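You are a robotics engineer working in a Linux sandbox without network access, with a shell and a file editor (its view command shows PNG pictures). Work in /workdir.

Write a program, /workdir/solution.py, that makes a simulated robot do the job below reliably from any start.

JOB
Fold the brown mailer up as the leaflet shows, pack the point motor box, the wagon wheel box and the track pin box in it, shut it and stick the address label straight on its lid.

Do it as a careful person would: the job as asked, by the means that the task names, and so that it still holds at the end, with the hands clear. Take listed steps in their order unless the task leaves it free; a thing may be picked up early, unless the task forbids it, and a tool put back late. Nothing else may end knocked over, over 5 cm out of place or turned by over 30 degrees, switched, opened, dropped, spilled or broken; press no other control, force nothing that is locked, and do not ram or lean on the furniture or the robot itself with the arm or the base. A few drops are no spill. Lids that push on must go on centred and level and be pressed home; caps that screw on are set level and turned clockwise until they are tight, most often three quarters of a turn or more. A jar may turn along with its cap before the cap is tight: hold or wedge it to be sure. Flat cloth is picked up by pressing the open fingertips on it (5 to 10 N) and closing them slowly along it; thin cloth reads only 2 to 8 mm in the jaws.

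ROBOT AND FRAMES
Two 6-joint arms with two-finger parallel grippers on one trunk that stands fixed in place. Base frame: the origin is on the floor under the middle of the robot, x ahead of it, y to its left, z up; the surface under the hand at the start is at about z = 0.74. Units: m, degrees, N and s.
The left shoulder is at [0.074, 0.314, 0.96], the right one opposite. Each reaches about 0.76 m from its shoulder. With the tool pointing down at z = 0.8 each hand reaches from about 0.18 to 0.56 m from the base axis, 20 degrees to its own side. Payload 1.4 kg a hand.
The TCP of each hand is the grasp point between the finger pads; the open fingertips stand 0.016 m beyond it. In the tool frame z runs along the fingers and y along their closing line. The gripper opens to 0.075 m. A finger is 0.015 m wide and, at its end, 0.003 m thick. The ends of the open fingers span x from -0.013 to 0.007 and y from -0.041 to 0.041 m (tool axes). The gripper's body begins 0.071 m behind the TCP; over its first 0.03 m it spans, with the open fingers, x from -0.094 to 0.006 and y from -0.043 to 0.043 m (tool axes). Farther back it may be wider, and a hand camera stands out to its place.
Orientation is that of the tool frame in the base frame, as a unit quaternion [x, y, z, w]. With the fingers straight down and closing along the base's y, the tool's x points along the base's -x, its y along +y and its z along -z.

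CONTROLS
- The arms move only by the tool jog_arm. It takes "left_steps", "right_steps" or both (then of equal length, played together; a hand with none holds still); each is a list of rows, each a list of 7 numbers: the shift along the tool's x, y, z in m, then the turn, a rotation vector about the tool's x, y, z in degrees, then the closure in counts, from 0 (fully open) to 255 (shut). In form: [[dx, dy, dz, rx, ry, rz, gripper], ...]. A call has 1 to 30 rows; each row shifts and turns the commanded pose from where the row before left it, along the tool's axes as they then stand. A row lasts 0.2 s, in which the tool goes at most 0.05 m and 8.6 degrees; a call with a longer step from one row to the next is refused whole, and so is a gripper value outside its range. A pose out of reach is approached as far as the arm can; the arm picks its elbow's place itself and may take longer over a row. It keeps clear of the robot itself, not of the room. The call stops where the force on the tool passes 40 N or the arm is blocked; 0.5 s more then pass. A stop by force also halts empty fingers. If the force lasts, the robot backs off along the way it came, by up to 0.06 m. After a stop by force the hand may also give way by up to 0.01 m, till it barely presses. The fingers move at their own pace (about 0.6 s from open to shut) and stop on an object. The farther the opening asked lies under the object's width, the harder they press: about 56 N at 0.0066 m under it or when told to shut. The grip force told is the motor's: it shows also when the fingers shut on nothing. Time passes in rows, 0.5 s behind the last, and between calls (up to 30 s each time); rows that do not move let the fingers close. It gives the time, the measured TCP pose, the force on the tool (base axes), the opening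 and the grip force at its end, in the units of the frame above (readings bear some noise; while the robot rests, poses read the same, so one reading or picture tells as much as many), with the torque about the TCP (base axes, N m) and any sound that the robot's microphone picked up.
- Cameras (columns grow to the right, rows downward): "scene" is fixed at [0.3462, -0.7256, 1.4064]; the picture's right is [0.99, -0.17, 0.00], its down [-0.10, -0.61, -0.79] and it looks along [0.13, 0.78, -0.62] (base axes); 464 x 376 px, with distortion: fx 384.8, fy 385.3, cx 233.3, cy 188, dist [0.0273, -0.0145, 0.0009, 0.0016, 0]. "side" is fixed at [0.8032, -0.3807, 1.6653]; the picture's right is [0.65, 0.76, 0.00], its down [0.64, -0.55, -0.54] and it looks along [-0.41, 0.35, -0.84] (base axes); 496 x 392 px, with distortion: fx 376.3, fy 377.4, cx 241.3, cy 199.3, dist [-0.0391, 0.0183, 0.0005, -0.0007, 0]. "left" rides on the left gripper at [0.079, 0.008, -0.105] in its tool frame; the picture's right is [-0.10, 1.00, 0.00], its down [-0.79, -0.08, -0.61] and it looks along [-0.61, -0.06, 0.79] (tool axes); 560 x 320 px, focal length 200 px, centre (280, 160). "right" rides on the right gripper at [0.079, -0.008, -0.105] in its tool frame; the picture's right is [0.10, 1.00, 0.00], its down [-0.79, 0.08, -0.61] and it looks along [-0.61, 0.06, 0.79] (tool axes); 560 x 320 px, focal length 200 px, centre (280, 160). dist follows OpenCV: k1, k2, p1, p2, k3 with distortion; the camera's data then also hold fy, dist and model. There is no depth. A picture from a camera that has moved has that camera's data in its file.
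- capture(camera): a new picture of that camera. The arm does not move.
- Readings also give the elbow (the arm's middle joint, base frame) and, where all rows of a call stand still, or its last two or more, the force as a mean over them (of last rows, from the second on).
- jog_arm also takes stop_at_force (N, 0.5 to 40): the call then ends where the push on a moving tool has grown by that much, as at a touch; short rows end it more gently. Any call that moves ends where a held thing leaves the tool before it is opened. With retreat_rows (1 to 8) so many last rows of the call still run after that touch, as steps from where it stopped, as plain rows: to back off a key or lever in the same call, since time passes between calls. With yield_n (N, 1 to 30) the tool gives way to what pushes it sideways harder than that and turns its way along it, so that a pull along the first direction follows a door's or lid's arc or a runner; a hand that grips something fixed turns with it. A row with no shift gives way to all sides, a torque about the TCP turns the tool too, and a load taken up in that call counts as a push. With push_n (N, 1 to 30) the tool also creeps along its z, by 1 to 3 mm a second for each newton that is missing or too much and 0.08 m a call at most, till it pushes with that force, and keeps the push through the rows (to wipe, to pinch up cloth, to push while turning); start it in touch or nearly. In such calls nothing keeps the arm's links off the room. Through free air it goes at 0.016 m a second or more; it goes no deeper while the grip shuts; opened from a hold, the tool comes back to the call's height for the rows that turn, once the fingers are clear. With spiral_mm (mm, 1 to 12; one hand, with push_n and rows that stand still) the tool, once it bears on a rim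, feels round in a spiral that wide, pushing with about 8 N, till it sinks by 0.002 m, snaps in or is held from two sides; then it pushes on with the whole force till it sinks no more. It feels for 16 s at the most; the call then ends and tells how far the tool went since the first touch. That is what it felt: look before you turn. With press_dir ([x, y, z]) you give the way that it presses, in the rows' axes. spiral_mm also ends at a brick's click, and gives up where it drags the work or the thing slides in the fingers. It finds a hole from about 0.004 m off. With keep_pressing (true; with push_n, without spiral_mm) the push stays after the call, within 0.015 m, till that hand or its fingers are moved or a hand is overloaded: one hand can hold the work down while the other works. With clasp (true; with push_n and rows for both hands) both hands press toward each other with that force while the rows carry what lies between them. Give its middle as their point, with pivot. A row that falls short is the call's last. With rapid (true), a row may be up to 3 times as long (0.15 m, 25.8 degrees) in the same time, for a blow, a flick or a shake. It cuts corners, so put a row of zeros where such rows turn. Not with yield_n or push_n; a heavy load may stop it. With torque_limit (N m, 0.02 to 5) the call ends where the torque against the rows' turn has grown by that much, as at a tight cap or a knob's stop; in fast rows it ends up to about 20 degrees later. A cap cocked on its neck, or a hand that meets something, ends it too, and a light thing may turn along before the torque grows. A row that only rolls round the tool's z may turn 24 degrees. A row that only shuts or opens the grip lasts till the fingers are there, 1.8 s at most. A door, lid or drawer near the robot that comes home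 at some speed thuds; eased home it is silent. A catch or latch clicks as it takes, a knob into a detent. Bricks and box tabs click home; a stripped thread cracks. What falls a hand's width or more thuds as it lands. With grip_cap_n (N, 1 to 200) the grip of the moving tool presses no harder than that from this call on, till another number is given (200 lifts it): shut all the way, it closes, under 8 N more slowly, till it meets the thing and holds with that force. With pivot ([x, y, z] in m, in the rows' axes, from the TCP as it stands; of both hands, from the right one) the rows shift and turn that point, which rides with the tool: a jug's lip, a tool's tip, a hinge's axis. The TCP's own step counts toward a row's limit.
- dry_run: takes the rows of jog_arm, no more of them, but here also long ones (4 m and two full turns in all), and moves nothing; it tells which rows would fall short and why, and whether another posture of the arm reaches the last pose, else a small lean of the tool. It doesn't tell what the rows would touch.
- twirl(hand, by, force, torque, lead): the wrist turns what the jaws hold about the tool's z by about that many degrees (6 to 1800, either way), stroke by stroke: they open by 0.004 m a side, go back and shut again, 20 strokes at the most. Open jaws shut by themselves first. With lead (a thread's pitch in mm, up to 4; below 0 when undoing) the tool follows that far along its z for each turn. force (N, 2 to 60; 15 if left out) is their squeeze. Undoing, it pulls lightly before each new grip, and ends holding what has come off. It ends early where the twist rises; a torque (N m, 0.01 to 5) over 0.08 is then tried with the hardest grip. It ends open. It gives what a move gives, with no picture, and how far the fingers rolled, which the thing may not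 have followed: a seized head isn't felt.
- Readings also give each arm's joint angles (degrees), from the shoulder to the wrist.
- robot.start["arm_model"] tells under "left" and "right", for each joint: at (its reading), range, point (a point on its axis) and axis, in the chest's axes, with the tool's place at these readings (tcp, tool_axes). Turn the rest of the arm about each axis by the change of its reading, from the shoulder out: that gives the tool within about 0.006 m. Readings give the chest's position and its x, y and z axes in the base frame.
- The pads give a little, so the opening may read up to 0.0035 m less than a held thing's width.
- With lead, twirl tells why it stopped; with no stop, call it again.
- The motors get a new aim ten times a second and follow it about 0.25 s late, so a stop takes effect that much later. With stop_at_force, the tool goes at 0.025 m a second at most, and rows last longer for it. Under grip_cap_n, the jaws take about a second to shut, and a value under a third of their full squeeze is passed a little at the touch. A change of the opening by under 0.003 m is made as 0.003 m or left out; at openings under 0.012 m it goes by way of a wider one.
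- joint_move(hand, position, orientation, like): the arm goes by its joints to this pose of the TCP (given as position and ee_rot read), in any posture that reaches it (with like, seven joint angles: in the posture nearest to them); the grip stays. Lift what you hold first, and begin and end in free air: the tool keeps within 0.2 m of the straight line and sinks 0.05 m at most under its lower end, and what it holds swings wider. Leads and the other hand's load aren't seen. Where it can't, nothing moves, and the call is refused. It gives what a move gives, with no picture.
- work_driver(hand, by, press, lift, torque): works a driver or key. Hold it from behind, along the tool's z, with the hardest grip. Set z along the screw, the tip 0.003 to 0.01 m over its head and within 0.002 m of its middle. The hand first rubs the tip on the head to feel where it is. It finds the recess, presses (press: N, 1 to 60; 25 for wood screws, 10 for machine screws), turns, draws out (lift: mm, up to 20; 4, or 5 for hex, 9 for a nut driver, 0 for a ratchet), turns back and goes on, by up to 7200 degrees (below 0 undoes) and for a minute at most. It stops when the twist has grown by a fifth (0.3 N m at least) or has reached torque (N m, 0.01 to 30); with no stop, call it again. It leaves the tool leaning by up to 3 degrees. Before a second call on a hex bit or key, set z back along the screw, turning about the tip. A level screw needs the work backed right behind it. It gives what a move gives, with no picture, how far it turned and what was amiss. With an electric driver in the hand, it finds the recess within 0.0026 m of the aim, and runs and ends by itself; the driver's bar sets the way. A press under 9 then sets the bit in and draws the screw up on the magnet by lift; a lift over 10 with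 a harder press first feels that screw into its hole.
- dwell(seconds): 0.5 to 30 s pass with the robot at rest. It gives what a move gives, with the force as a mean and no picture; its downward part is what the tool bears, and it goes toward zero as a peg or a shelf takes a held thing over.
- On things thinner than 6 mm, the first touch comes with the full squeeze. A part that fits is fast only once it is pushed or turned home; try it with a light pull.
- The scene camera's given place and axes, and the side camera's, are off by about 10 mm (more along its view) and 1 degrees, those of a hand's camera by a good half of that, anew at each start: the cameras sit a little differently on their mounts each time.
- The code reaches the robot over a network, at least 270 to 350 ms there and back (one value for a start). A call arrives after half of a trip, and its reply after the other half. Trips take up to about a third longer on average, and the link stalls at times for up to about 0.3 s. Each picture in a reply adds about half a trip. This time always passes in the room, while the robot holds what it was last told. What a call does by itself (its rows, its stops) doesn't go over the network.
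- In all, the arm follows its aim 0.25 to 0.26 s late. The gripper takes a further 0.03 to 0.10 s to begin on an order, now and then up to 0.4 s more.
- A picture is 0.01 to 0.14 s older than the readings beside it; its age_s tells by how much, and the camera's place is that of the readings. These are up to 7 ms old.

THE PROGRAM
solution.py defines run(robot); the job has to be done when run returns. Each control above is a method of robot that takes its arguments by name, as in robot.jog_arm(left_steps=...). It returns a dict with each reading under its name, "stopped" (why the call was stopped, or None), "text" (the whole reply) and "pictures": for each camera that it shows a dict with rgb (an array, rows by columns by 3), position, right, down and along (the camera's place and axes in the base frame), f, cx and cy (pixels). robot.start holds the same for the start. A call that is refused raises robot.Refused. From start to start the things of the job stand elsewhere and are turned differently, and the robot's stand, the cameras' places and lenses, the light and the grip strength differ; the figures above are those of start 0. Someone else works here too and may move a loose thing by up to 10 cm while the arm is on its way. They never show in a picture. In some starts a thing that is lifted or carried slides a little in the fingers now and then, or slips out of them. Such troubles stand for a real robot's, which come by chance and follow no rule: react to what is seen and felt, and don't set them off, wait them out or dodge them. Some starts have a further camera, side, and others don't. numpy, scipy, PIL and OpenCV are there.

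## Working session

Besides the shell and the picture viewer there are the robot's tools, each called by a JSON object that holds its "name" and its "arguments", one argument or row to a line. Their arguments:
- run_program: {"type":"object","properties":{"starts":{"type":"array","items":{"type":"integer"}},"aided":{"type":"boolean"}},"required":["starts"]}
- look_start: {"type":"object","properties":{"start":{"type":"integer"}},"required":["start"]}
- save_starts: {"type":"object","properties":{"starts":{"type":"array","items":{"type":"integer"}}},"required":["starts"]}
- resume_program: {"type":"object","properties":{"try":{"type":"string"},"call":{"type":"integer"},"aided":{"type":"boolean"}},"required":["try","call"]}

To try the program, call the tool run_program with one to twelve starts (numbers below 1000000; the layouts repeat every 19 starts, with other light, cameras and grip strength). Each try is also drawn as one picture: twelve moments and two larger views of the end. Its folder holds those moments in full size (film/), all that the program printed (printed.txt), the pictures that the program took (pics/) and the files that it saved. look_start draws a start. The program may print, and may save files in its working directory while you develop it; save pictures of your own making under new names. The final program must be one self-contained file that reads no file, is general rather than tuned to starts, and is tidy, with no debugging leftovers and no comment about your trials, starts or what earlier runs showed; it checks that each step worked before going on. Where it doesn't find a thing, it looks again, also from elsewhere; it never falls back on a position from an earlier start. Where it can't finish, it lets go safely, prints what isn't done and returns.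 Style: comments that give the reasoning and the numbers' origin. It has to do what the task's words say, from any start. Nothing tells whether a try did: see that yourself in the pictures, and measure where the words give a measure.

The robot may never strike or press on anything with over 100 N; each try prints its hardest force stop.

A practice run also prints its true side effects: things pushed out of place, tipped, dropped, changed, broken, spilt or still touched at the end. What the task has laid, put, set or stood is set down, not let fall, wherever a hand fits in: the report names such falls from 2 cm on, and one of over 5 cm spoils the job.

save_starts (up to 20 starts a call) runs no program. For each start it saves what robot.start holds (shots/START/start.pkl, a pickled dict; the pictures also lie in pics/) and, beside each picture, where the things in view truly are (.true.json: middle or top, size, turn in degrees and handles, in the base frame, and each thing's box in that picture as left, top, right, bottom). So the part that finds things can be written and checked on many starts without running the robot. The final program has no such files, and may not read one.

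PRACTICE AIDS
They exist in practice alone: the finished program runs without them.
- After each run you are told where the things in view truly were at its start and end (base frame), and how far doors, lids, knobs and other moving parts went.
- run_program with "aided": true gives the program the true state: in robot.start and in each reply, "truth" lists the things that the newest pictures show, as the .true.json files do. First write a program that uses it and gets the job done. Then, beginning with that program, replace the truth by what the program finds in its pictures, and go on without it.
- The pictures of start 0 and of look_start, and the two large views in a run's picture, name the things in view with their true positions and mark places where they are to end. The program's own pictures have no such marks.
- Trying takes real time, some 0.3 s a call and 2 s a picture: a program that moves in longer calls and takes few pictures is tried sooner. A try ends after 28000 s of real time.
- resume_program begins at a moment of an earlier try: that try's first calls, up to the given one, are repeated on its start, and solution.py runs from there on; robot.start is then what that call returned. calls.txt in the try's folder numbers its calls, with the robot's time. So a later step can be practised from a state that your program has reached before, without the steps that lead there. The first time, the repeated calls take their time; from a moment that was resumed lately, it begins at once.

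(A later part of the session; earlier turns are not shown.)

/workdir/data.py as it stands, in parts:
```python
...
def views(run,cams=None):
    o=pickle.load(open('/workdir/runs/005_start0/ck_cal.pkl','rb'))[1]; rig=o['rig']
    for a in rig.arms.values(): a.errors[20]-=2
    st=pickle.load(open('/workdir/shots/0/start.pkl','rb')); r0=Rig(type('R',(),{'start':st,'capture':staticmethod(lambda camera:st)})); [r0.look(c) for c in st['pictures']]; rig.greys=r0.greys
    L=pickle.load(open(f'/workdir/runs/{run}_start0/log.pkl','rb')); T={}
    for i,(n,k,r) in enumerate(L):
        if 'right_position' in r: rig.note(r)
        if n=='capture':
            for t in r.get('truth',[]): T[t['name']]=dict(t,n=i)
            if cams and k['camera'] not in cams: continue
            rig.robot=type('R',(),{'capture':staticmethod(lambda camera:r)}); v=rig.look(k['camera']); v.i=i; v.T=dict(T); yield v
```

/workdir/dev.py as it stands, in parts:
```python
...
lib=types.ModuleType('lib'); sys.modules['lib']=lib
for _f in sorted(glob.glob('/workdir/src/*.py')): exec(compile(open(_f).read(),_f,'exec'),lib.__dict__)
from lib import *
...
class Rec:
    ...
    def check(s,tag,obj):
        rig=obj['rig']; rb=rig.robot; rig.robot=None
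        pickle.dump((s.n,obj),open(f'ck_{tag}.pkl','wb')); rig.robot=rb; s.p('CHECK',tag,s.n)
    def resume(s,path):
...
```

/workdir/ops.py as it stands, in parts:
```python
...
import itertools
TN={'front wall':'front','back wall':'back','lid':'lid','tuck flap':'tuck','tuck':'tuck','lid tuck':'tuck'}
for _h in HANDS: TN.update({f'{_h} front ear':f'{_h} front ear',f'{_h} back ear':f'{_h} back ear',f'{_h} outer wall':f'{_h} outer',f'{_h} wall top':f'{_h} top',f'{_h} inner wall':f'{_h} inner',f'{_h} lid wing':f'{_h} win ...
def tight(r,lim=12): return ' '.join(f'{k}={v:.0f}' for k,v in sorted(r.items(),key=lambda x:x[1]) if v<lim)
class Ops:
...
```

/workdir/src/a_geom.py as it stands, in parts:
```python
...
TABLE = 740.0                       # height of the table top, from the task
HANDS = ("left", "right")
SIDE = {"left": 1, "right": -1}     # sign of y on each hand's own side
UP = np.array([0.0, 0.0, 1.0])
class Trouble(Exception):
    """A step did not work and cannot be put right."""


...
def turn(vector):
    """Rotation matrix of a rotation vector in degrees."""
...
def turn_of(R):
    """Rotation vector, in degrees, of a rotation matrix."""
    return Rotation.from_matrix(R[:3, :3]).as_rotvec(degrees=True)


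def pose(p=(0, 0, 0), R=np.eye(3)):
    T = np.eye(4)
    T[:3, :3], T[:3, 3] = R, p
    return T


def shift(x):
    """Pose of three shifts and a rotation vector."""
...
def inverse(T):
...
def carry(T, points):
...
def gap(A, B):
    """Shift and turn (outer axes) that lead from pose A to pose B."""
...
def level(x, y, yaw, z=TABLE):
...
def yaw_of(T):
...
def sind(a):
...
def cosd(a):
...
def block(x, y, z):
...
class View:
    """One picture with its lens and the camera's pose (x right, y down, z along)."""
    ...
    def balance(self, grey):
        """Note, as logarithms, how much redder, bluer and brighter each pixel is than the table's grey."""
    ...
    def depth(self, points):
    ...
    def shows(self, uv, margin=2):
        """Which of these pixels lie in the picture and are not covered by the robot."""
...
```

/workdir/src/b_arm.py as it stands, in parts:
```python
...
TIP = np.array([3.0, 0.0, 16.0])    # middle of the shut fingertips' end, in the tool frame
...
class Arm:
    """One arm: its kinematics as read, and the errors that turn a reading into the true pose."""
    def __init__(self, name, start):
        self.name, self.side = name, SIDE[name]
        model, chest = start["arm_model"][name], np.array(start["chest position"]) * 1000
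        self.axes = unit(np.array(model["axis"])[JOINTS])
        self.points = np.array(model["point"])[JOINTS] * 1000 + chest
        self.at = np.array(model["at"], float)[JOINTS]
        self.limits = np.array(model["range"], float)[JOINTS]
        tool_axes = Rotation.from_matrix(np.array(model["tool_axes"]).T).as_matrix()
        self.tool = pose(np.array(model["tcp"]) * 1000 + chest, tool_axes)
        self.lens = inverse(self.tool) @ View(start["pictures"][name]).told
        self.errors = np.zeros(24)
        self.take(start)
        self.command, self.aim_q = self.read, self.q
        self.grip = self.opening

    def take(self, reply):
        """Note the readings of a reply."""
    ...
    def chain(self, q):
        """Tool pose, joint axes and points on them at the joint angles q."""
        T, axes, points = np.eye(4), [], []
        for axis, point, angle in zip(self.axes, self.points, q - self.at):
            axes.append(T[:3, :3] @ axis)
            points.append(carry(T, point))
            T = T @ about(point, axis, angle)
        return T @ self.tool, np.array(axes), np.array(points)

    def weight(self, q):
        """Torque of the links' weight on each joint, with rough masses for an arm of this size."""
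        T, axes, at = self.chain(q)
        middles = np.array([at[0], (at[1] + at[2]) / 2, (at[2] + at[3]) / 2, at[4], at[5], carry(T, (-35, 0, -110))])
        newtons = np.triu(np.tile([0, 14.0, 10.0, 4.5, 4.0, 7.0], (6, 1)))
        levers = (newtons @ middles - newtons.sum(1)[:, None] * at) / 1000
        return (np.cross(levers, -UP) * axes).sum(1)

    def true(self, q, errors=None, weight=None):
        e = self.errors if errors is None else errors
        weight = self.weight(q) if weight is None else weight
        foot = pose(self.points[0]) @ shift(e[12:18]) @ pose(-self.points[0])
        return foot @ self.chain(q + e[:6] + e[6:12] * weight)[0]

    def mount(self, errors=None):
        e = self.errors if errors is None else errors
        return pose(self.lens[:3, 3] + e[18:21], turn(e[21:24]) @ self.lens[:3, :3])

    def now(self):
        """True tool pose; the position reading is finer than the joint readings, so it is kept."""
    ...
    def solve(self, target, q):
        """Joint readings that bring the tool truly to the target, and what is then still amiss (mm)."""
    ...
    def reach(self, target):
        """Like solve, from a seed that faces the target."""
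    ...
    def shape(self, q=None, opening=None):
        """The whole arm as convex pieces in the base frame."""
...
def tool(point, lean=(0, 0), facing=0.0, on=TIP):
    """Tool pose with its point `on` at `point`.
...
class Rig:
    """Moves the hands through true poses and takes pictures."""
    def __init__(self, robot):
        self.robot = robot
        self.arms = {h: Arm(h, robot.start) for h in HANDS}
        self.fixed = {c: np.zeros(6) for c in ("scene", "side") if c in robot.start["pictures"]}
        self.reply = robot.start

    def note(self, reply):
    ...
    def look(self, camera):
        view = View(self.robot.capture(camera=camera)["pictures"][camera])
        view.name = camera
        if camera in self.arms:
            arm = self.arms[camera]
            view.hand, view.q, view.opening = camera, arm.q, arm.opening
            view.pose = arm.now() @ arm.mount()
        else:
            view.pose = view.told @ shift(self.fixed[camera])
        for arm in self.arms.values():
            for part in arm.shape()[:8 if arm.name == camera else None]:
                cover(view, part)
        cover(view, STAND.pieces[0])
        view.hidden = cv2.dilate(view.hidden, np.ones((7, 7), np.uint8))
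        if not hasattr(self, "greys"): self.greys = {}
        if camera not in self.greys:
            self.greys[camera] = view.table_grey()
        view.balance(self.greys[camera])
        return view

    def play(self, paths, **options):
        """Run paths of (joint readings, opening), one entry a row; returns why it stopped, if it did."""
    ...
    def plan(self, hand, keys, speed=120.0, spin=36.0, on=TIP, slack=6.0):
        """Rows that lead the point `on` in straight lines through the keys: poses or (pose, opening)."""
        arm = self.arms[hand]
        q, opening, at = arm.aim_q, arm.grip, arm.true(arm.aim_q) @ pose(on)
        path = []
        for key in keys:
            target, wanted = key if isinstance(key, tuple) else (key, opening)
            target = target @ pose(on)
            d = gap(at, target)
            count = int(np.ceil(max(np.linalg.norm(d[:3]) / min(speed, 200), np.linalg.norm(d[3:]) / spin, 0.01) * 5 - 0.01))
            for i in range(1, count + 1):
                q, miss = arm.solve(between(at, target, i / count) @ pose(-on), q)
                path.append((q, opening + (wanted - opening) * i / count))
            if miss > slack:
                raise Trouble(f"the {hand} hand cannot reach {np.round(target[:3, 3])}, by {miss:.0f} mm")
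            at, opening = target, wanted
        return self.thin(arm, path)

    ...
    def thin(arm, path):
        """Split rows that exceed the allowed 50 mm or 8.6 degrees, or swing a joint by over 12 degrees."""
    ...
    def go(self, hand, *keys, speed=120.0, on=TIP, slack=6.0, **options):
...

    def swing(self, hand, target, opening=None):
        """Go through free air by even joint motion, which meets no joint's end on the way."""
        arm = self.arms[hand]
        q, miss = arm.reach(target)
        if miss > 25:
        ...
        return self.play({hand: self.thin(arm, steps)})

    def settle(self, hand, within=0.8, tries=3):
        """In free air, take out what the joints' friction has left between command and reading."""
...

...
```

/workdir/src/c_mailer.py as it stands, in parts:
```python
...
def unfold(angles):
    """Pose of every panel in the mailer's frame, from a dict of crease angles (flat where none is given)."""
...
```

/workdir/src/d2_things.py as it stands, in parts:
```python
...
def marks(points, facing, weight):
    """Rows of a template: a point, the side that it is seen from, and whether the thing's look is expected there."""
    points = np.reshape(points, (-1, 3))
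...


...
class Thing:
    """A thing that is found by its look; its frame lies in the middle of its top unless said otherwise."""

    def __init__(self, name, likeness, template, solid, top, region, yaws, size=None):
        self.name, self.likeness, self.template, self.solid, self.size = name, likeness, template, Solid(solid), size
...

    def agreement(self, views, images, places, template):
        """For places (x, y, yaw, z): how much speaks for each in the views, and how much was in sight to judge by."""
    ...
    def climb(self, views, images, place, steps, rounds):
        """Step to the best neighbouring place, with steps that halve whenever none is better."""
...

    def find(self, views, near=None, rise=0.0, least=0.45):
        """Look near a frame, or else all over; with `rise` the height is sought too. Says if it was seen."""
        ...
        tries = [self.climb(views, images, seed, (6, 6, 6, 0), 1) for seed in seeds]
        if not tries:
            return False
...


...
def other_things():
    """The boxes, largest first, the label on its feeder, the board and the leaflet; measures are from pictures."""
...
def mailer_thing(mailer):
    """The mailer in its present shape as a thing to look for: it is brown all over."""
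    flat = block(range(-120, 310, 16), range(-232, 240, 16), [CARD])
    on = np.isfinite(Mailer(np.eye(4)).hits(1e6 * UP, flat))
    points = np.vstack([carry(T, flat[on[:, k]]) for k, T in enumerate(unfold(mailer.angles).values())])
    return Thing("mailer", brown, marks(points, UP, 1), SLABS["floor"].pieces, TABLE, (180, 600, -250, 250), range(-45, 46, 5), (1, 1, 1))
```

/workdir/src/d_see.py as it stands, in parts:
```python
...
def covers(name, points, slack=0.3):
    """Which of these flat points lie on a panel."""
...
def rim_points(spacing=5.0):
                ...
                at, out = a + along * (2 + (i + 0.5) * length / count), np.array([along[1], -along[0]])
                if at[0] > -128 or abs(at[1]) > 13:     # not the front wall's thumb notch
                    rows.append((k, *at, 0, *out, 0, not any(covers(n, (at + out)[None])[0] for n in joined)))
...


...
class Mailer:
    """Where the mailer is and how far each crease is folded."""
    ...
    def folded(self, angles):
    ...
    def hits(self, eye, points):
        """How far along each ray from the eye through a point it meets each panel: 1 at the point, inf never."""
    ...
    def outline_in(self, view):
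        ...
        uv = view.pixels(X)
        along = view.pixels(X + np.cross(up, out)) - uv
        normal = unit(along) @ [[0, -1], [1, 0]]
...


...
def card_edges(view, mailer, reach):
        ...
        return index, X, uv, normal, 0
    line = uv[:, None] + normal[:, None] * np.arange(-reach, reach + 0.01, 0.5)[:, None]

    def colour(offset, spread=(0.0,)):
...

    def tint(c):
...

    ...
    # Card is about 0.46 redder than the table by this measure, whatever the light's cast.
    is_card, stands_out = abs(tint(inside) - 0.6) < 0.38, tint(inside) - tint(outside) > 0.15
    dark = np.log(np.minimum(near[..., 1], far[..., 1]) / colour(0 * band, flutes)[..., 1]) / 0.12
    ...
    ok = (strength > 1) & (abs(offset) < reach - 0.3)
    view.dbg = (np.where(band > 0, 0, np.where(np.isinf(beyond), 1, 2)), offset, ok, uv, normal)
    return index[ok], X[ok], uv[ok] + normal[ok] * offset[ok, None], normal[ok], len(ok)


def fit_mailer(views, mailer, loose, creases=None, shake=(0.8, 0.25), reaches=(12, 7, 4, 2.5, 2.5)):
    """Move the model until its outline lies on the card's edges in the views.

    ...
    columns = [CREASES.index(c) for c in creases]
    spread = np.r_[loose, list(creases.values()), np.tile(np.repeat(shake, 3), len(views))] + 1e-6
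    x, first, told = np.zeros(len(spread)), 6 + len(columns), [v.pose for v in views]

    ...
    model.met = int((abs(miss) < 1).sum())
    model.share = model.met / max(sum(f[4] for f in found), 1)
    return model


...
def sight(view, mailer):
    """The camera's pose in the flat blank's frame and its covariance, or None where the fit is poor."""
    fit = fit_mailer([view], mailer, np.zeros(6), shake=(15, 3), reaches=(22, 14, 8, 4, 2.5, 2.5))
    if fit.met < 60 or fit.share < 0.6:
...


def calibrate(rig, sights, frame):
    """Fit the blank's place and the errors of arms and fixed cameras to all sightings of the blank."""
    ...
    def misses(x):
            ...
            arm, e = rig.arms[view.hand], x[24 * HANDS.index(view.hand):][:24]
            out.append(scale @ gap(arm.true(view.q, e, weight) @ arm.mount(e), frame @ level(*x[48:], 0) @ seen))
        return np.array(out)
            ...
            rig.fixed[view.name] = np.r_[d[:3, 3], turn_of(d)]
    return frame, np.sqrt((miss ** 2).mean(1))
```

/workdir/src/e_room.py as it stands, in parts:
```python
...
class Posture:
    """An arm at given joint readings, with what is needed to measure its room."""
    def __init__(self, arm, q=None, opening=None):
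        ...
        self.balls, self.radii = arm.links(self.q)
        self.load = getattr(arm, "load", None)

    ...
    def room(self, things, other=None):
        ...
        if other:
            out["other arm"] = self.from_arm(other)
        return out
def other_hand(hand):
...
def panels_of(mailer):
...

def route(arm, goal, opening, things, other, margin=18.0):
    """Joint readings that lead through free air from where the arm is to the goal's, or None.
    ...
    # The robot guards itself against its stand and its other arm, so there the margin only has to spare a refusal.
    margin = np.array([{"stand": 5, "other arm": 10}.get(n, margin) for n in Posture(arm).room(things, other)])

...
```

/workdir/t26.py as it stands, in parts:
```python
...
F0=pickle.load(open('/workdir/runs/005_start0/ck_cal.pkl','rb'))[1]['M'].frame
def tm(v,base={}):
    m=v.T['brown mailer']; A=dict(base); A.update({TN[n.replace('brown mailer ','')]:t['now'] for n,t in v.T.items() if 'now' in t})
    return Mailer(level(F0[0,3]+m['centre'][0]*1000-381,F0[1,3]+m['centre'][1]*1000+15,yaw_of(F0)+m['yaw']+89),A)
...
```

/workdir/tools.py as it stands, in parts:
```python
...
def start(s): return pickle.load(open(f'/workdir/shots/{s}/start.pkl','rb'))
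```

View /workdir/v/a.png

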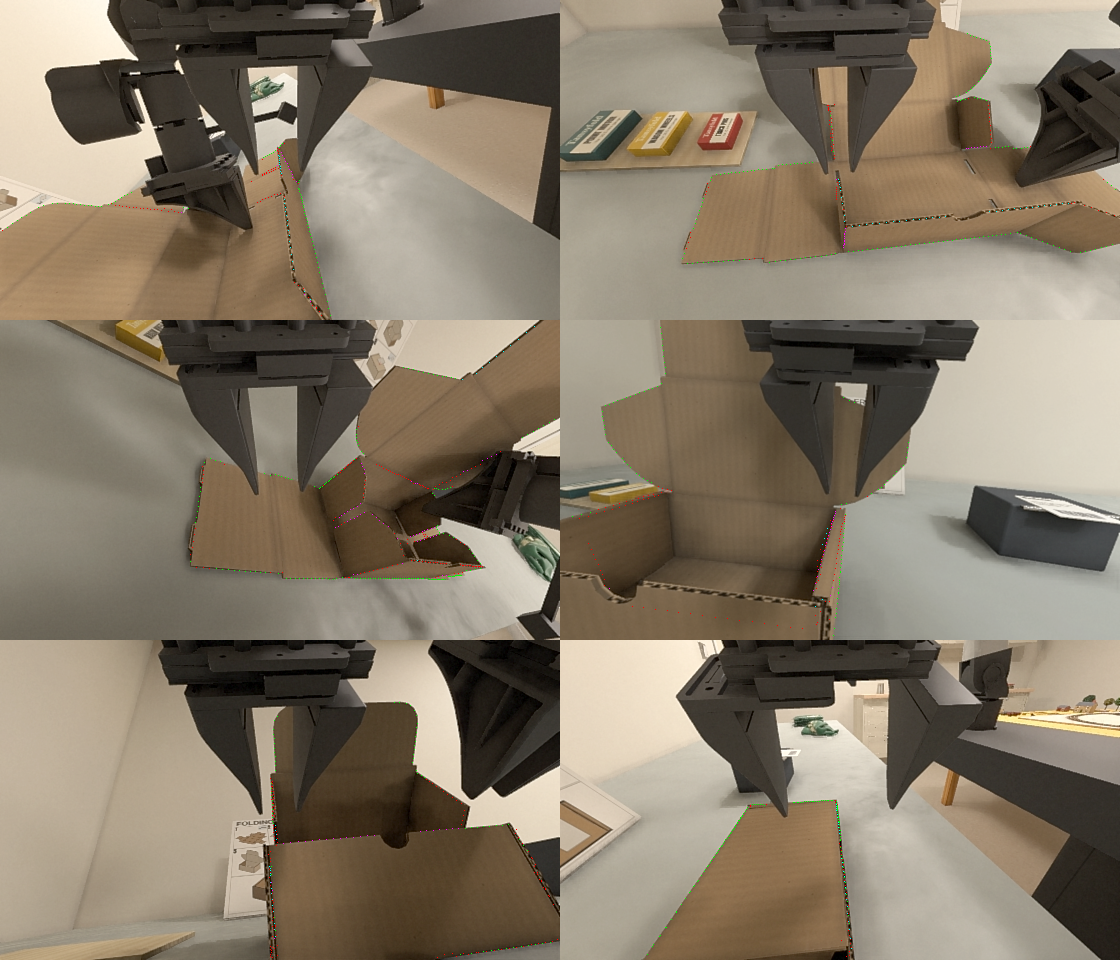

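```bash
cd /workdir; df -h . | tail -1; python3 - <<'E'
def sub(f,*pairs):
    s=open(f).read()
    for a,b in zip(pairs[::2],pairs[1::2]):
        assert a in s,(f,a); s=s.replace(a,b)
    open(f,'w').write(s)
open('ed.py','w').write('''def sub(f,*pairs):
    f='/workdir/src/'+f if '/' not in f else f; s=open(f).read()
    for a,b in zip(pairs[::2],pairs[1::2]):
        assert s.count(a)==1,(f,s.count(a),a); s=s.replace(a,b)
    open(f,'w').write(s)
def cut(f,a,b,new):
    f='/workdir/src/'+f if '/' not in f else f; s=open(f).read(); assert s.count(a)==1,(s.count(a),a); i=s.index(a); k=s.index(b,i+1) if b else len(s)
    open(f,'w').write(s[:i]+new+s[k:])
''')
E
python3 - <<'E'
import sys; sys.path.insert(0,'/workdir')
from ed import *
sub('a_geom.py','Rotation.from_matrix(R[:3, :3]).as_rotvec(degrees=True)','np.degrees(cv2.Rodrigues(np.ascontiguousarray(R[:3, :3]))[0][:, 0])',
'def pose(p=','''def cross(a, b):
    """Like np.cross, which is slow on small arrays."""
    a, b = np.asarray(a), np.asarray(b)
    return a[..., [1, 2, 0]] * b[..., [2, 0, 1]] - a[..., [2, 0, 1]] * b[..., [1, 2, 0]]


def pose(p=''',
'''    """A step did not work and cannot be put right."""''','''    """A step did not work."""''')
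cut('b_arm.py','        self.errors = np.zeros(24)','        self.take(start)','''        self.twists = np.zeros((6, 4, 4))
        self.twists[:, :3, :3] = cross(np.eye(3), self.axes[:, None])
        self.twists[:, :3, 3] = cross(self.points, self.axes)
        self.errors = np.zeros(24)
        self.trim = np.eye(4)       # what the last look or touch added; it holds near that posture only
        self.load = None            # a carried thing's solid and its pose in the tool frame
''')
cut('b_arm.py','        T, axes, points = np.eye(4), [], []','    def weight','''        angles = (q - self.at)[:, None, None]
        T = np.eye(4) + sind(angles) * self.twists + (1 - cosd(angles)) * self.twists @ self.twists
        for k in range(1, 6):
            T[k] = T[k - 1] @ T[k]
        R = T[:, :3, :3]
        return T[5] @ self.tool, (R @ self.axes[..., None])[..., 0], (R @ self.points[..., None])[..., 0] + T[:, :3, 3]

''')
sub('b_arm.py','return foot @ self.chain','return self.trim @ foot @ self.chain',
'''        return pose(self.lens[:3, 3] + e[18:21], turn(e[21:24]) @ self.lens[:3, :3])''',
'''        return pose(TIP, turn(e[21:24])) @ pose(e[18:21] - TIP) @ self.lens    # turned about the tips, which it sees''',
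'''        self.reply = robot.start
''','''        self.reply, self.greys = robot.start, {}
''','''        if not hasattr(self, "greys"): self.greys = {}
''','',
'''            view.pose = arm.now() @ arm.mount()
''','''            view.rest = inverse(arm.chain(arm.q)[0]) @ view.told @ inverse(arm.lens)    # what the joint readings round off
            view.pose = arm.true(arm.q) @ view.rest @ arm.mount()
''')
s=open('/workdir/src/b_arm.py').read().replace('np.cross','cross'); open('/workdir/src/b_arm.py','w').write(s)
cut('b_arm.py','    def swing','    def settle','')
sub('e_room.py','getattr(arm, "load", None)','arm.load')
sub('d_see.py','arm.true(view.q, e, weight) @ arm.mount(e)','arm.true(view.q, e, weight) @ view.rest @ arm.mount(e)',
'''    line = uv[:, None] + normal[:, None] * np.arange(-reach, reach + 0.01, 0.5)[:, None]
''','''    stride = normal * np.clip(200 / view.depth(X), 1, 3)[:, None]      # close to the lens, look at least `reach` mm far
    line = uv[:, None] + stride[:, None] * np.arange(-reach, reach + 0.01, 0.5)[:, None]
''','abs(tint(inside) - 0.6) < 0.38','tint(inside) > 0.22',
'offset, ok, uv, normal)','offset, ok, uv, stride)',
'uv[ok] + normal[ok] * offset[ok, None], normal[ok], len(ok)','(uv + stride * offset[:, None])[ok], (stride / (stride ** 2).sum(1)[:, None])[ok], len(ok)',
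'''    model.share = model.met / max(sum(f[4] for f in found), 1)
''','''    expected = sum(f[4] for f in found)
    model.share, model.score = model.met / max(expected, 1), model.met - 0.35 * expected
''')
cut('d_see.py','    fit = fit_mailer([view], mailer, np.zeros(6)','def calibrate','''    told = view.pose
    for x, y in ((0, 0), (5, 0), (-5, 0), (0, 5), (0, -5)):     # the camera may point 6 degrees off
        view.pose = told @ shift((0, 0, 0, x, y, 0))
        fit = fit_mailer([view], mailer, np.zeros(6), shake=(20, 4), reaches=(22, 14, 14, 8, 4, 2.5, 2.5))
        view.pose = told
        if fit.met > 60 and fit.share > 0.62:
            return view, inverse(mailer.frame) @ fit.cameras[0], np.linalg.inv(fit.information[6:, 6:])
    return None


''')
sub('d2_things.py','''    on = np.isfinite(Mailer(np.eye(4)).hits(1e6 * UP, flat))
    points = np.vstack([carry(T, flat[on[:, k]]) for k, T in enumerate(unfold(mailer.angles).values())])''','''    points = np.vstack([carry(T, flat[covers(name, flat[:, :2])]) for name, T in unfold(mailer.angles).items()])''')
sub('/workdir/data.py',"for a in rig.arms.values(): a.errors[20]-=2","for h,a in rig.arms.items(): n=rig.arms[h]=Arm(h,pickle.load(open('/workdir/shots/0/start.pkl','rb'))); n.errors=a.errors; n.errors[20]-=2")
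E
python3 t27.py
cat > src/f_job.py <<'E'


# ---------------------------------------------------------------- what is known, and the basic moves

class Job:
    """What is known of the table, and the moves that every step is made of."""

    def __init__(self, robot):
        self.rig = Rig(robot)
        self.arms = self.rig.arms
        self.mailer = None
        self.edge = 0.0             # the table reaches at least this near the robot
        self.boxes, self.label, self.board, self.leaflet = other_things()
        self.busy = set()           # hands that hold the mailer and must stay

    @property
    def frame(self):
        return self.mailer.frame

    @property
    def angles(self):
        return self.mailer.angles

    def expect(self, angles):
        self.mailer = self.mailer.folded(angles)

    def obstacles(self):
        things = (*self.boxes, self.label, self.board, self.leaflet)
        return {t.name: (t.solid, t.frame) for t in things if t.frame is not None}

    def world(self, angles=None):
        return {**self.obstacles(), **(panels_of(self.mailer.folded(angles or {})) if self.mailer else {})}

    def cameras(self, first=None):
        return list(dict.fromkeys([first or "scene", *self.rig.fixed, *HANDS]))

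    # ---- looking

    def see(self, first=None, creases=(), guesses=({},), least=1, doubt=2.0):
        """Fit the mailer anew, taking one camera after another until its place and these creases are certain.

        Each guess is a set of angles to start from. What a hand's camera shows of that arm's
        error becomes its trim, so that hand and mailer agree where they are about to meet.
        """
        loose = {**{c: 1.5 for c in CREASES if abs(self.angles[c]) > 1}, **dict.fromkeys(creases, 15)}
        views = []

        def best(frames):
            return max((fit_mailer(views, Mailer(frame, {**self.angles, **guess}), (6, 6, 0, 0, 0, 3), loose)
                        for frame in frames for guess in guesses), key=lambda fit: fit.score)

        for camera in self.cameras(first):
            views.append(self.rig.look(camera))
            fit = best([self.frame])
            if len(views) >= least and fit.met > 70 and fit.share > 0.55 and all(fit.doubt[c] < doubt for c in creases):
                break
        else:
            if fit.share < 0.5:     # it has been pushed, or someone has moved it
                fit = best([self.frame, *mailer_thing(self.mailer).places(views)])
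            if fit.share < 0.35 or fit.met < 60:
                raise Trouble("the mailer is not to be seen in the shape expected")
        for view, found in zip(views, fit.cameras):
            if view.hand and view.hand not in self.busy:
                self.arms[view.hand].trim = found @ inverse(view.pose) @ self.arms[view.hand].trim
        self.mailer = Mailer(fit.frame, {**self.angles, **{c: fit.angles[c] for c in creases}})
        return fit

    # ---- moving through free air

    def room(self, hand, q, opening, angles=None):
        return Posture(self.arms[hand], q, opening).room(self.world(angles), Posture(self.arms[other_hand(hand)]))

    def travel(self, hand, target, opening=None, like=None):
        """Go round everything to a pose; the other hand makes way if it has to and is free to."""
        arm, other = self.arms[hand], other_hand(hand)
        opening = arm.grip if opening is None else opening
        if np.linalg.norm(gap(arm.true(arm.aim_q), target)) > 70:
            arm.trim = np.eye(4)
        goal, miss = arm.reach(target) if like is None else arm.solve(target, like)
        if miss > 15:
            raise Trouble(f"the {hand} hand cannot reach {np.round(target[:3, 3])}")
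        for guard in (0, 12, 24):
            way = None
            if self.room(hand, goal, opening)["other arm"] > 25 or other in self.busy:
                way = route(arm, goal, max(opening, arm.grip), self.world(), Posture(self.arms[other]), guard)
            if way is None and other not in self.busy and not self.parked(other):
                self.park(other)
                continue
            if way is None:
                break
            stopped = self.rig.play({hand: self.rig.thin(arm, [(q, opening) for q in way])})
            if not stopped:
                return
            if "reach" not in stopped:
                raise Trouble(f"the {hand} arm was stopped on its way: {stopped}")
        raise Trouble(f"the {hand} hand finds no free way to {np.round(target[:3, 3])}")

    @staticmethod
    def rest(hand):
        """Where a hand waits: out of the way, with its camera on the mailer."""
        return tool((320, 370 * SIDE[hand], 950), (0, -25 * SIDE[hand]), -65 * SIDE[hand])

    def parked(self, hand):
        return np.linalg.norm(gap(self.arms[hand].now(), self.rest(hand))) < 50

    def park(self, *hands):
        for hand in hands or HANDS:
            if not self.parked(hand):
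                self.travel(hand, self.rest(hand))


# ---------------------------------------------------------------- the survey

# Postures from which a hand looks at the blank: shift from the anchor, lean and facing (all for
# the left hand), and opening. They differ in every joint, so that each joint's error shows.
SIGHTS = (((0, 0, 170), (15, -15), -20, 75), ((-20, 50, 110), (0, 0), 0, 0), ((0, 150, 90), (5, -48), 0, 75),
          ((-10, 60, 110), (45, -10), 10, 75), ((40, -30, 110), (30, -10), 30, 0), ((0, 20, 100), (15, -15), -80, 75),
          ((-60, 0, 130), (20, 5), -120, 0), ((60, 40, 90), (35, -25), -40, 75))


def survey(job):
    """Find the flat blank, and learn from it how the arms and cameras truly stand."""
    rig = job.rig
    job.park("left", "right")
    for _ in range(3):
        views = [rig.look(c) for c in job.cameras()]
        blank = mailer_thing(Mailer(np.eye(4)))
        if not blank.find(views, least=0.3):
            continue
        job.mailer = Mailer(blank.frame)
        job.label.find(views, least=0.2)
        job.leaflet.find(views)
        sights = [sight(view, job.mailer) for view in views]
        anchor = np.clip(job.frame[:3, 3], (350, -30, TABLE), (400, 30, TABLE))
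        for hand, k in SIDE.items():
            for (x, y, z), lean, facing, opening in SIGHTS:
                target = tool(anchor + (x, k * y, z), (lean[0], k * lean[1]), k * facing)
                q, miss = job.arms[hand].reach(target)
                if miss < 10 and min(job.room(hand, q, opening).values()) > 20:
                    job.travel(hand, target, opening)
                    sights.append(sight(rig.look(hand), job.mailer))
            job.park(hand)
        # The sightings fit together only if the blank has lain still meanwhile.
        again = sight(rig.look("scene"), job.mailer)
        if not sights[0] or not again or np.linalg.norm(inverse(again[1])[:3, 3] - inverse(sights[0][1])[:3, 3]) > 3:
            continue
        sights = [s for s in sights if s]
        if all(sum(s[0].hand == hand for s in sights) >= 4 for hand in HANDS):
            job.mailer = Mailer(calibrate(rig, sights, job.frame))
            # The blank lay with its nearest corner no more than about 20 mm over the table's edge.
            job.edge = min(carry(T, SLABS[n].points)[:, 0].min() for n, T in zip(PANELS, job.mailer.panels)) + 20
            return
    raise Trouble("the flat blank was not seen well enough")
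E
python3 - <<'E'
import sys; sys.path.insert(0,'/workdir')
from ed import *
sub('d_see.py','    return frame, np.sqrt((miss ** 2).mean(1))','    rig.dbg = np.sqrt((miss ** 2).mean(1))\n    return frame',
'def fit_mailer(views, mailer, loose, creases=None, shake=(0.8, 0.25),','def fit_mailer(views, mailer, loose, creases=None, shake=None,',
'''    spread = np.r_[loose, list(creases.values()), np.tile(np.repeat(shake, 3), len(views))] + 1e-6''',
'''    shakes = [shake or ((2.0, 0.6) if view.hand else (1.0, 0.1)) for view in views]
    spread = np.r_[loose, list(creases.values()), np.repeat(shakes, 3)] + 1e-6''')
sub('e_room.py','other, margin=18.0):','other, guard=0.0):','{"stand": 5, "other arm": 10}.get(n, margin)','{"stand": 5 + guard, "other arm": 10 + guard}.get(n, 18)')
cut('d2_things.py','    def find(self','        if not tries:','''    def places(self, views):
        """The likeliest frames in the thing's whole region."""
        images = [self.likeness(v) for v in views]
        x0, x1, y0, y1 = self.region
        spots = block(range(x0, x1, 10), range(y0, y1, 10), [0]) @ np.eye(3, 4) + (0, 0, 0, self.top)
        if self.size:       # where nothing of the right look is near, there is no need to try
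            ring = marks(block((-14, 0, 14), (-14, 0, 14), [0]), UP, 1)
            score, support = self.agreement(views, images, spots, ring)
            spots = spots[score > -0.6 * support]
        places = (spots[::1 if self.size else 3, None] + np.outer(self.yaws, (0, 0, 1, 0))).reshape(-1, 4)
        few = self.template[::1 + len(self.template) // 70]
        score = np.concatenate([[]] + [self.agreement(views, images, places[i:i + 3000], few)[0] for i in range(0, len(places), 3000)])
        seeds = []
        for place in places[np.argsort(-score)[:400]]:
            if len(seeds) < 8 and all(np.linalg.norm(place - seed) > 22 for seed in seeds):
                seeds.append(place)
        return [level(*seed) for seed in seeds]

    def find(self, views, near=None, rise=0.0, least=0.45):
        """Look near a frame, or else all over; with `rise` the height is sought too. Says if it was seen."""
        images = [self.likeness(v) for v in views]
        tries = [self.climb(views, images, np.r_[T[:2, 3], yaw_of(T), T[2, 3]], (6, 6, 6, 0), 1)
                 for T in (self.places(views) if near is None else [near])]
''')
E
cat > h.py <<'E'
"""dev harness for the real program"""
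import glob, pickle, time, os, sys, traceback, types, copyreg, json
lib=types.ModuleType('lib'); sys.modules['lib']=lib
_src=os.path.join(os.getcwd(),'src') if os.path.isdir('src') else '/workdir/src'
for _f in sorted(glob.glob(_src+'/*.py')): exec(compile(open(_f).read(),_f,'exec'),lib.__dict__)
from lib import *
np.set_printoptions(precision=1,suppress=True,linewidth=200)
TN={'front wall':'front','back wall':'back','lid':'lid','tuck flap':'tuck','tuck':'tuck','lid tuck':'tuck'}
for _h in HANDS: TN.update({f'{_h} front ear':f'{_h} front ear',f'{_h} back ear':f'{_h} back ear',f'{_h} outer wall':f'{_h} outer',f'{_h} wall top':f'{_h} top',f'{_h} inner wall':f'{_h} inner',f'{_h} lid wing':f'{_h} wing'})
short=lambda n:''.join(w[0] for w in n.split()[:-1]).upper()+n.split()[-1]
def tight(r,lim=12): return ' '.join(f'{k}={v:.0f}' for k,v in sorted(r.items(),key=lambda x:x[1]) if v<lim).replace('fingers ','f:')
def _vstate(v):
    d={k:x for k,x in v.__dict__.items() if k not in('smooth','even','red','blue','light','dbg')}
    d['rgb']=cv2.imencode('.png',v.rgb)[1]; d['hidden']=cv2.imencode('.png',v.hidden)[1]; return d
def _vset(v,d):
    v.__dict__.update(d); v.rgb=cv2.imdecode(v.rgb,1); v.hidden=cv2.imdecode(v.hidden,0); v.smooth=cv2.GaussianBlur(v.rgb.astype(np.float32),(0,0),0.7); v.balance(v.grey)
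View.__getstate__=_vstate; View.__setstate__=_vset
def _tset(t,d):
    b,*r=other_things(); t.__dict__.update({x.name:x for x in b+r}[d['name']].__dict__); t.__dict__.update(d)
Thing.__getstate__=lambda t:{k:x for k,x in t.__dict__.items() if k not in('likeness','template','solid','region','yaws')}; Thing.__setstate__=_tset
Rig.__getstate__=lambda r:{k:x for k,x in r.__dict__.items() if k not in('robot',)}|{'reply':{k:x for k,x in r.reply.items() if k not in('pictures','truth')}}
class Rec:
    def __init__(s,robot,n=0):
        s.r=robot; s.start=robot.start; s.Refused=robot.Refused; s.f=open('log.txt','w'); s.n=n; s.T={}; s.vf=open('views.pkl','wb'); s.t0=time.time(); s.eat(robot.start)
    def eat(s,r):
        for t in r.get('truth',[]): s.T[t['name'].replace('brown mailer ','')]=dict(t,n=s.n)
    def __getattr__(s,n):
        if n.startswith('__'): raise AttributeError(n)
        def f(**k):
            r=getattr(s.r,n)(**k); s.n+=1
            if n=='capture': s.eat(r)
            if r.get('stopped'): s.p('   STOP',s.n,r['stopped'][:110])
            for key in r:
                if 'sound' in key or 'hear' in key or 'reach' in key: s.p('   NOTE',s.n,key[:30],str(r[key])[:80])
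            return r
        return f
    def p(s,*a): print(*[round(float(x),1) if isinstance(x,(float,np.floating)) else x for x in a],file=s.f,flush=True)
    def true_angles(s,since=-1): return {TN[n]:t['now'] for n,t in s.T.items() if 'now' in t and t['n']>since and n in TN}
    def true_frame(s,n='brown mailer',a=90):
        m=s.T.get(n); return m and level(m['centre'][0]*1000,m['centre'][1]*1000,m['yaw']+a,TABLE if n=='brown mailer' else m['centre'][2]*1000)
B=None
def log(*a): B.p(*a) if B else print(*a)
lib.log=log
_look=Rig.look
def look(rig,c):
    v=_look(rig,c); v.grey=rig.greys[c]
    if B: v.n=B.n; pickle.dump(('view',B.n,v,B.T),B.vf); B.vf.flush()
    return v
Rig.look=look
_see=Job.see
def see(job,first=None,creases=(),*a,**k):
    if not B: return _see(job,first,creases,*a,**k)
    n=B.n; pickle.dump(('see',n,job.mailer,(first,creases,a,k)),B.vf); who=sys._getframe(1).f_code.co_name; F0=job.frame
    try: f=_see(job,first,creases,*a,**k)
    except Trouble: log(f'[{B.n}] {who} LOST',{short(c):round(x) for c,x in B.true_angles(n).items() if abs(x-job.angles[c])>5}); raise
    A=B.true_angles(n); F=B.true_frame(); d=gap(F0,job.frame)[[0,1,5]]
    out=' '.join(f"{short(c)}={job.angles[c]:.0f}"+(f"/{A[c]:.0f}" if c in A else '') for c in CREASES if c in creases or c in A and abs(A[c]-job.angles[c])>5)
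    log(f'[{B.n}] {who} {B.n-n}v {f.share:.2f}/{f.met}','moved%s'%d if abs(d).max()>2.5 else '','e%s'%gap(F,job.frame)[[0,1,5]].round() if F is not None else '',('TILT%s'%B.T['brown mailer']['tilt'] if F is not None and B.T['brown mailer']['tilt']>1 else ''),out)
    return f
Job.see=see
def check(job,tag):
    pickle.dump((B.n,job,B.T),open(f'ck_{tag}.pkl','wb')); log('CHECK',tag,B.n,f'{time.time()-B.t0:.0f}s cpu{time.process_time():.0f}',job.frame[:2,3].round(),round(yaw_of(job.frame)))
def runner(robot,body,ck=None):
    global B
    B=Rec(robot)
    if ck: B.n,job,B.T=pickle.load(open(ck,'rb')); job.rig.robot=B
    else: job=Job(B)
    try: body(job)
    except Exception: log(traceback.format_exc()[-900:])
    finally: pickle.dump((B.n,job,B.T),open('ck_last.pkl','wb'))
def records(d):
    f=open(d+'/views.pkl','rb')
    while True:
        try: yield pickle.load(f)
        except EOFError: return
def bright(v,k=1): return cv2.resize((255*(v.rgb/255.)**0.75).astype(np.uint8),None,fx=k,fy=k,interpolation=cv2.INTER_CUBIC)
def sheet(ims,cols=2,path='/workdir/v/a.png'):
    H,W=max(i.shape[0] for i in ims),max(i.shape[1] for i in ims); ims=[np.pad(i,((0,H-i.shape[0]),(0,W-i.shape[1]),(0,0))) for i in ims]
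    while len(ims)%cols: ims.append(0*ims[0])
    cv2.imwrite(path,np.vstack([np.hstack(ims[i:i+cols]) for i in range(0,len(ims),cols)])[...,::-1])
E
cat > solution.py <<'E'
import sys; sys.path.insert(0,'/workdir')
import h as H
from h import *
def body(job):
    rig=job.rig; survey(job); check(job,'cal'); log('res',rig.dbg,'e',gap(H.B.true_frame(),job.frame)[[0,1,5]])
    for h,a in job.arms.items():
        log(a.errors.round(1).tolist()); k=SIDE[h]
        for at,lean,f in (((20,30),(5,-8),0),((60,60),(25,-25),-50)):
            P=lambda z:job.frame@tool((at[0],k*at[1],z),(lean[0],k*lean[1]),k*f)
            job.travel(h,P(18),0); rig.settle(h); job.see(h); t=gap(inverse(a.trim)@a.now(),a.now()); rig.go(h,P(10)); rig.settle(h); o=[]
            for z in (5,1,-2):
                rig.go(h,P(z),speed=30); o+=[carry(inverse(job.frame)@a.now(),TIP)[2],a.force[2]]
            log(h,'trim',t,np.array(o)); rig.go(h,P(30))
        job.park(h)
    for h,y,x in (('left',330,330),('left',330,480),('right',-330,380)):
        job.travel(h,tool((x,y,900),(15,0),0),75); rig.look(h)
    job.park(); [rig.look(c) for c in job.cameras()]; check(job,'cal2')
def run(robot): runner(robot,body)
E
python3 -c "
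import solution
from h import *
st=pickle.load(open('shots/0/start.pkl','rb')); j=Job(type('R',(),{'start':st}))
for h in HANDS: print(j.arms[h].reach(j.rest(h)))
t=time.time(); [j.arms[h].reach(j.rest(h)) for i in range(20)]; print((time.time()-t)/20)
"
```

```text
/dev/vda        252G  3.0G   79G   4% /
058 38 ri [-0.   2.6 -1.2] 0.33 80 n4 Router=78+10
070 179 le+si [-4.4 -1.4  0.2] 0.41 93 n4 back=91+5 tuck=72+3 Louter=90+6
0 5327 0.5855077905012201 [-0.6 -0.2  0.   0.2  0.9]
1 21899 0.9154299283072287 [-0.4 -0.2 -0.   0.2  0.7]
2 7343 0.5618956829633664 [-1.  -0.3 -0.   0.4  1.1]
499 [1.  2.9 5.9] [[0.13, 0.14, 0.09, 0.54], [0.85, 0.89, 0.43, 0.73], [2.14, 2.13, 0.97, 0.86]]
(array([-21.2,   8.9,  98.3,  82.5,  66.8, -88.1]), np.float64(2.0870042039051644e-05))
(array([-21.2,   8.8,  98.3,  82.5,  66.8, -88.1]), np.float64(2.0683653987176318e-05))
0.0030371546745300293
```

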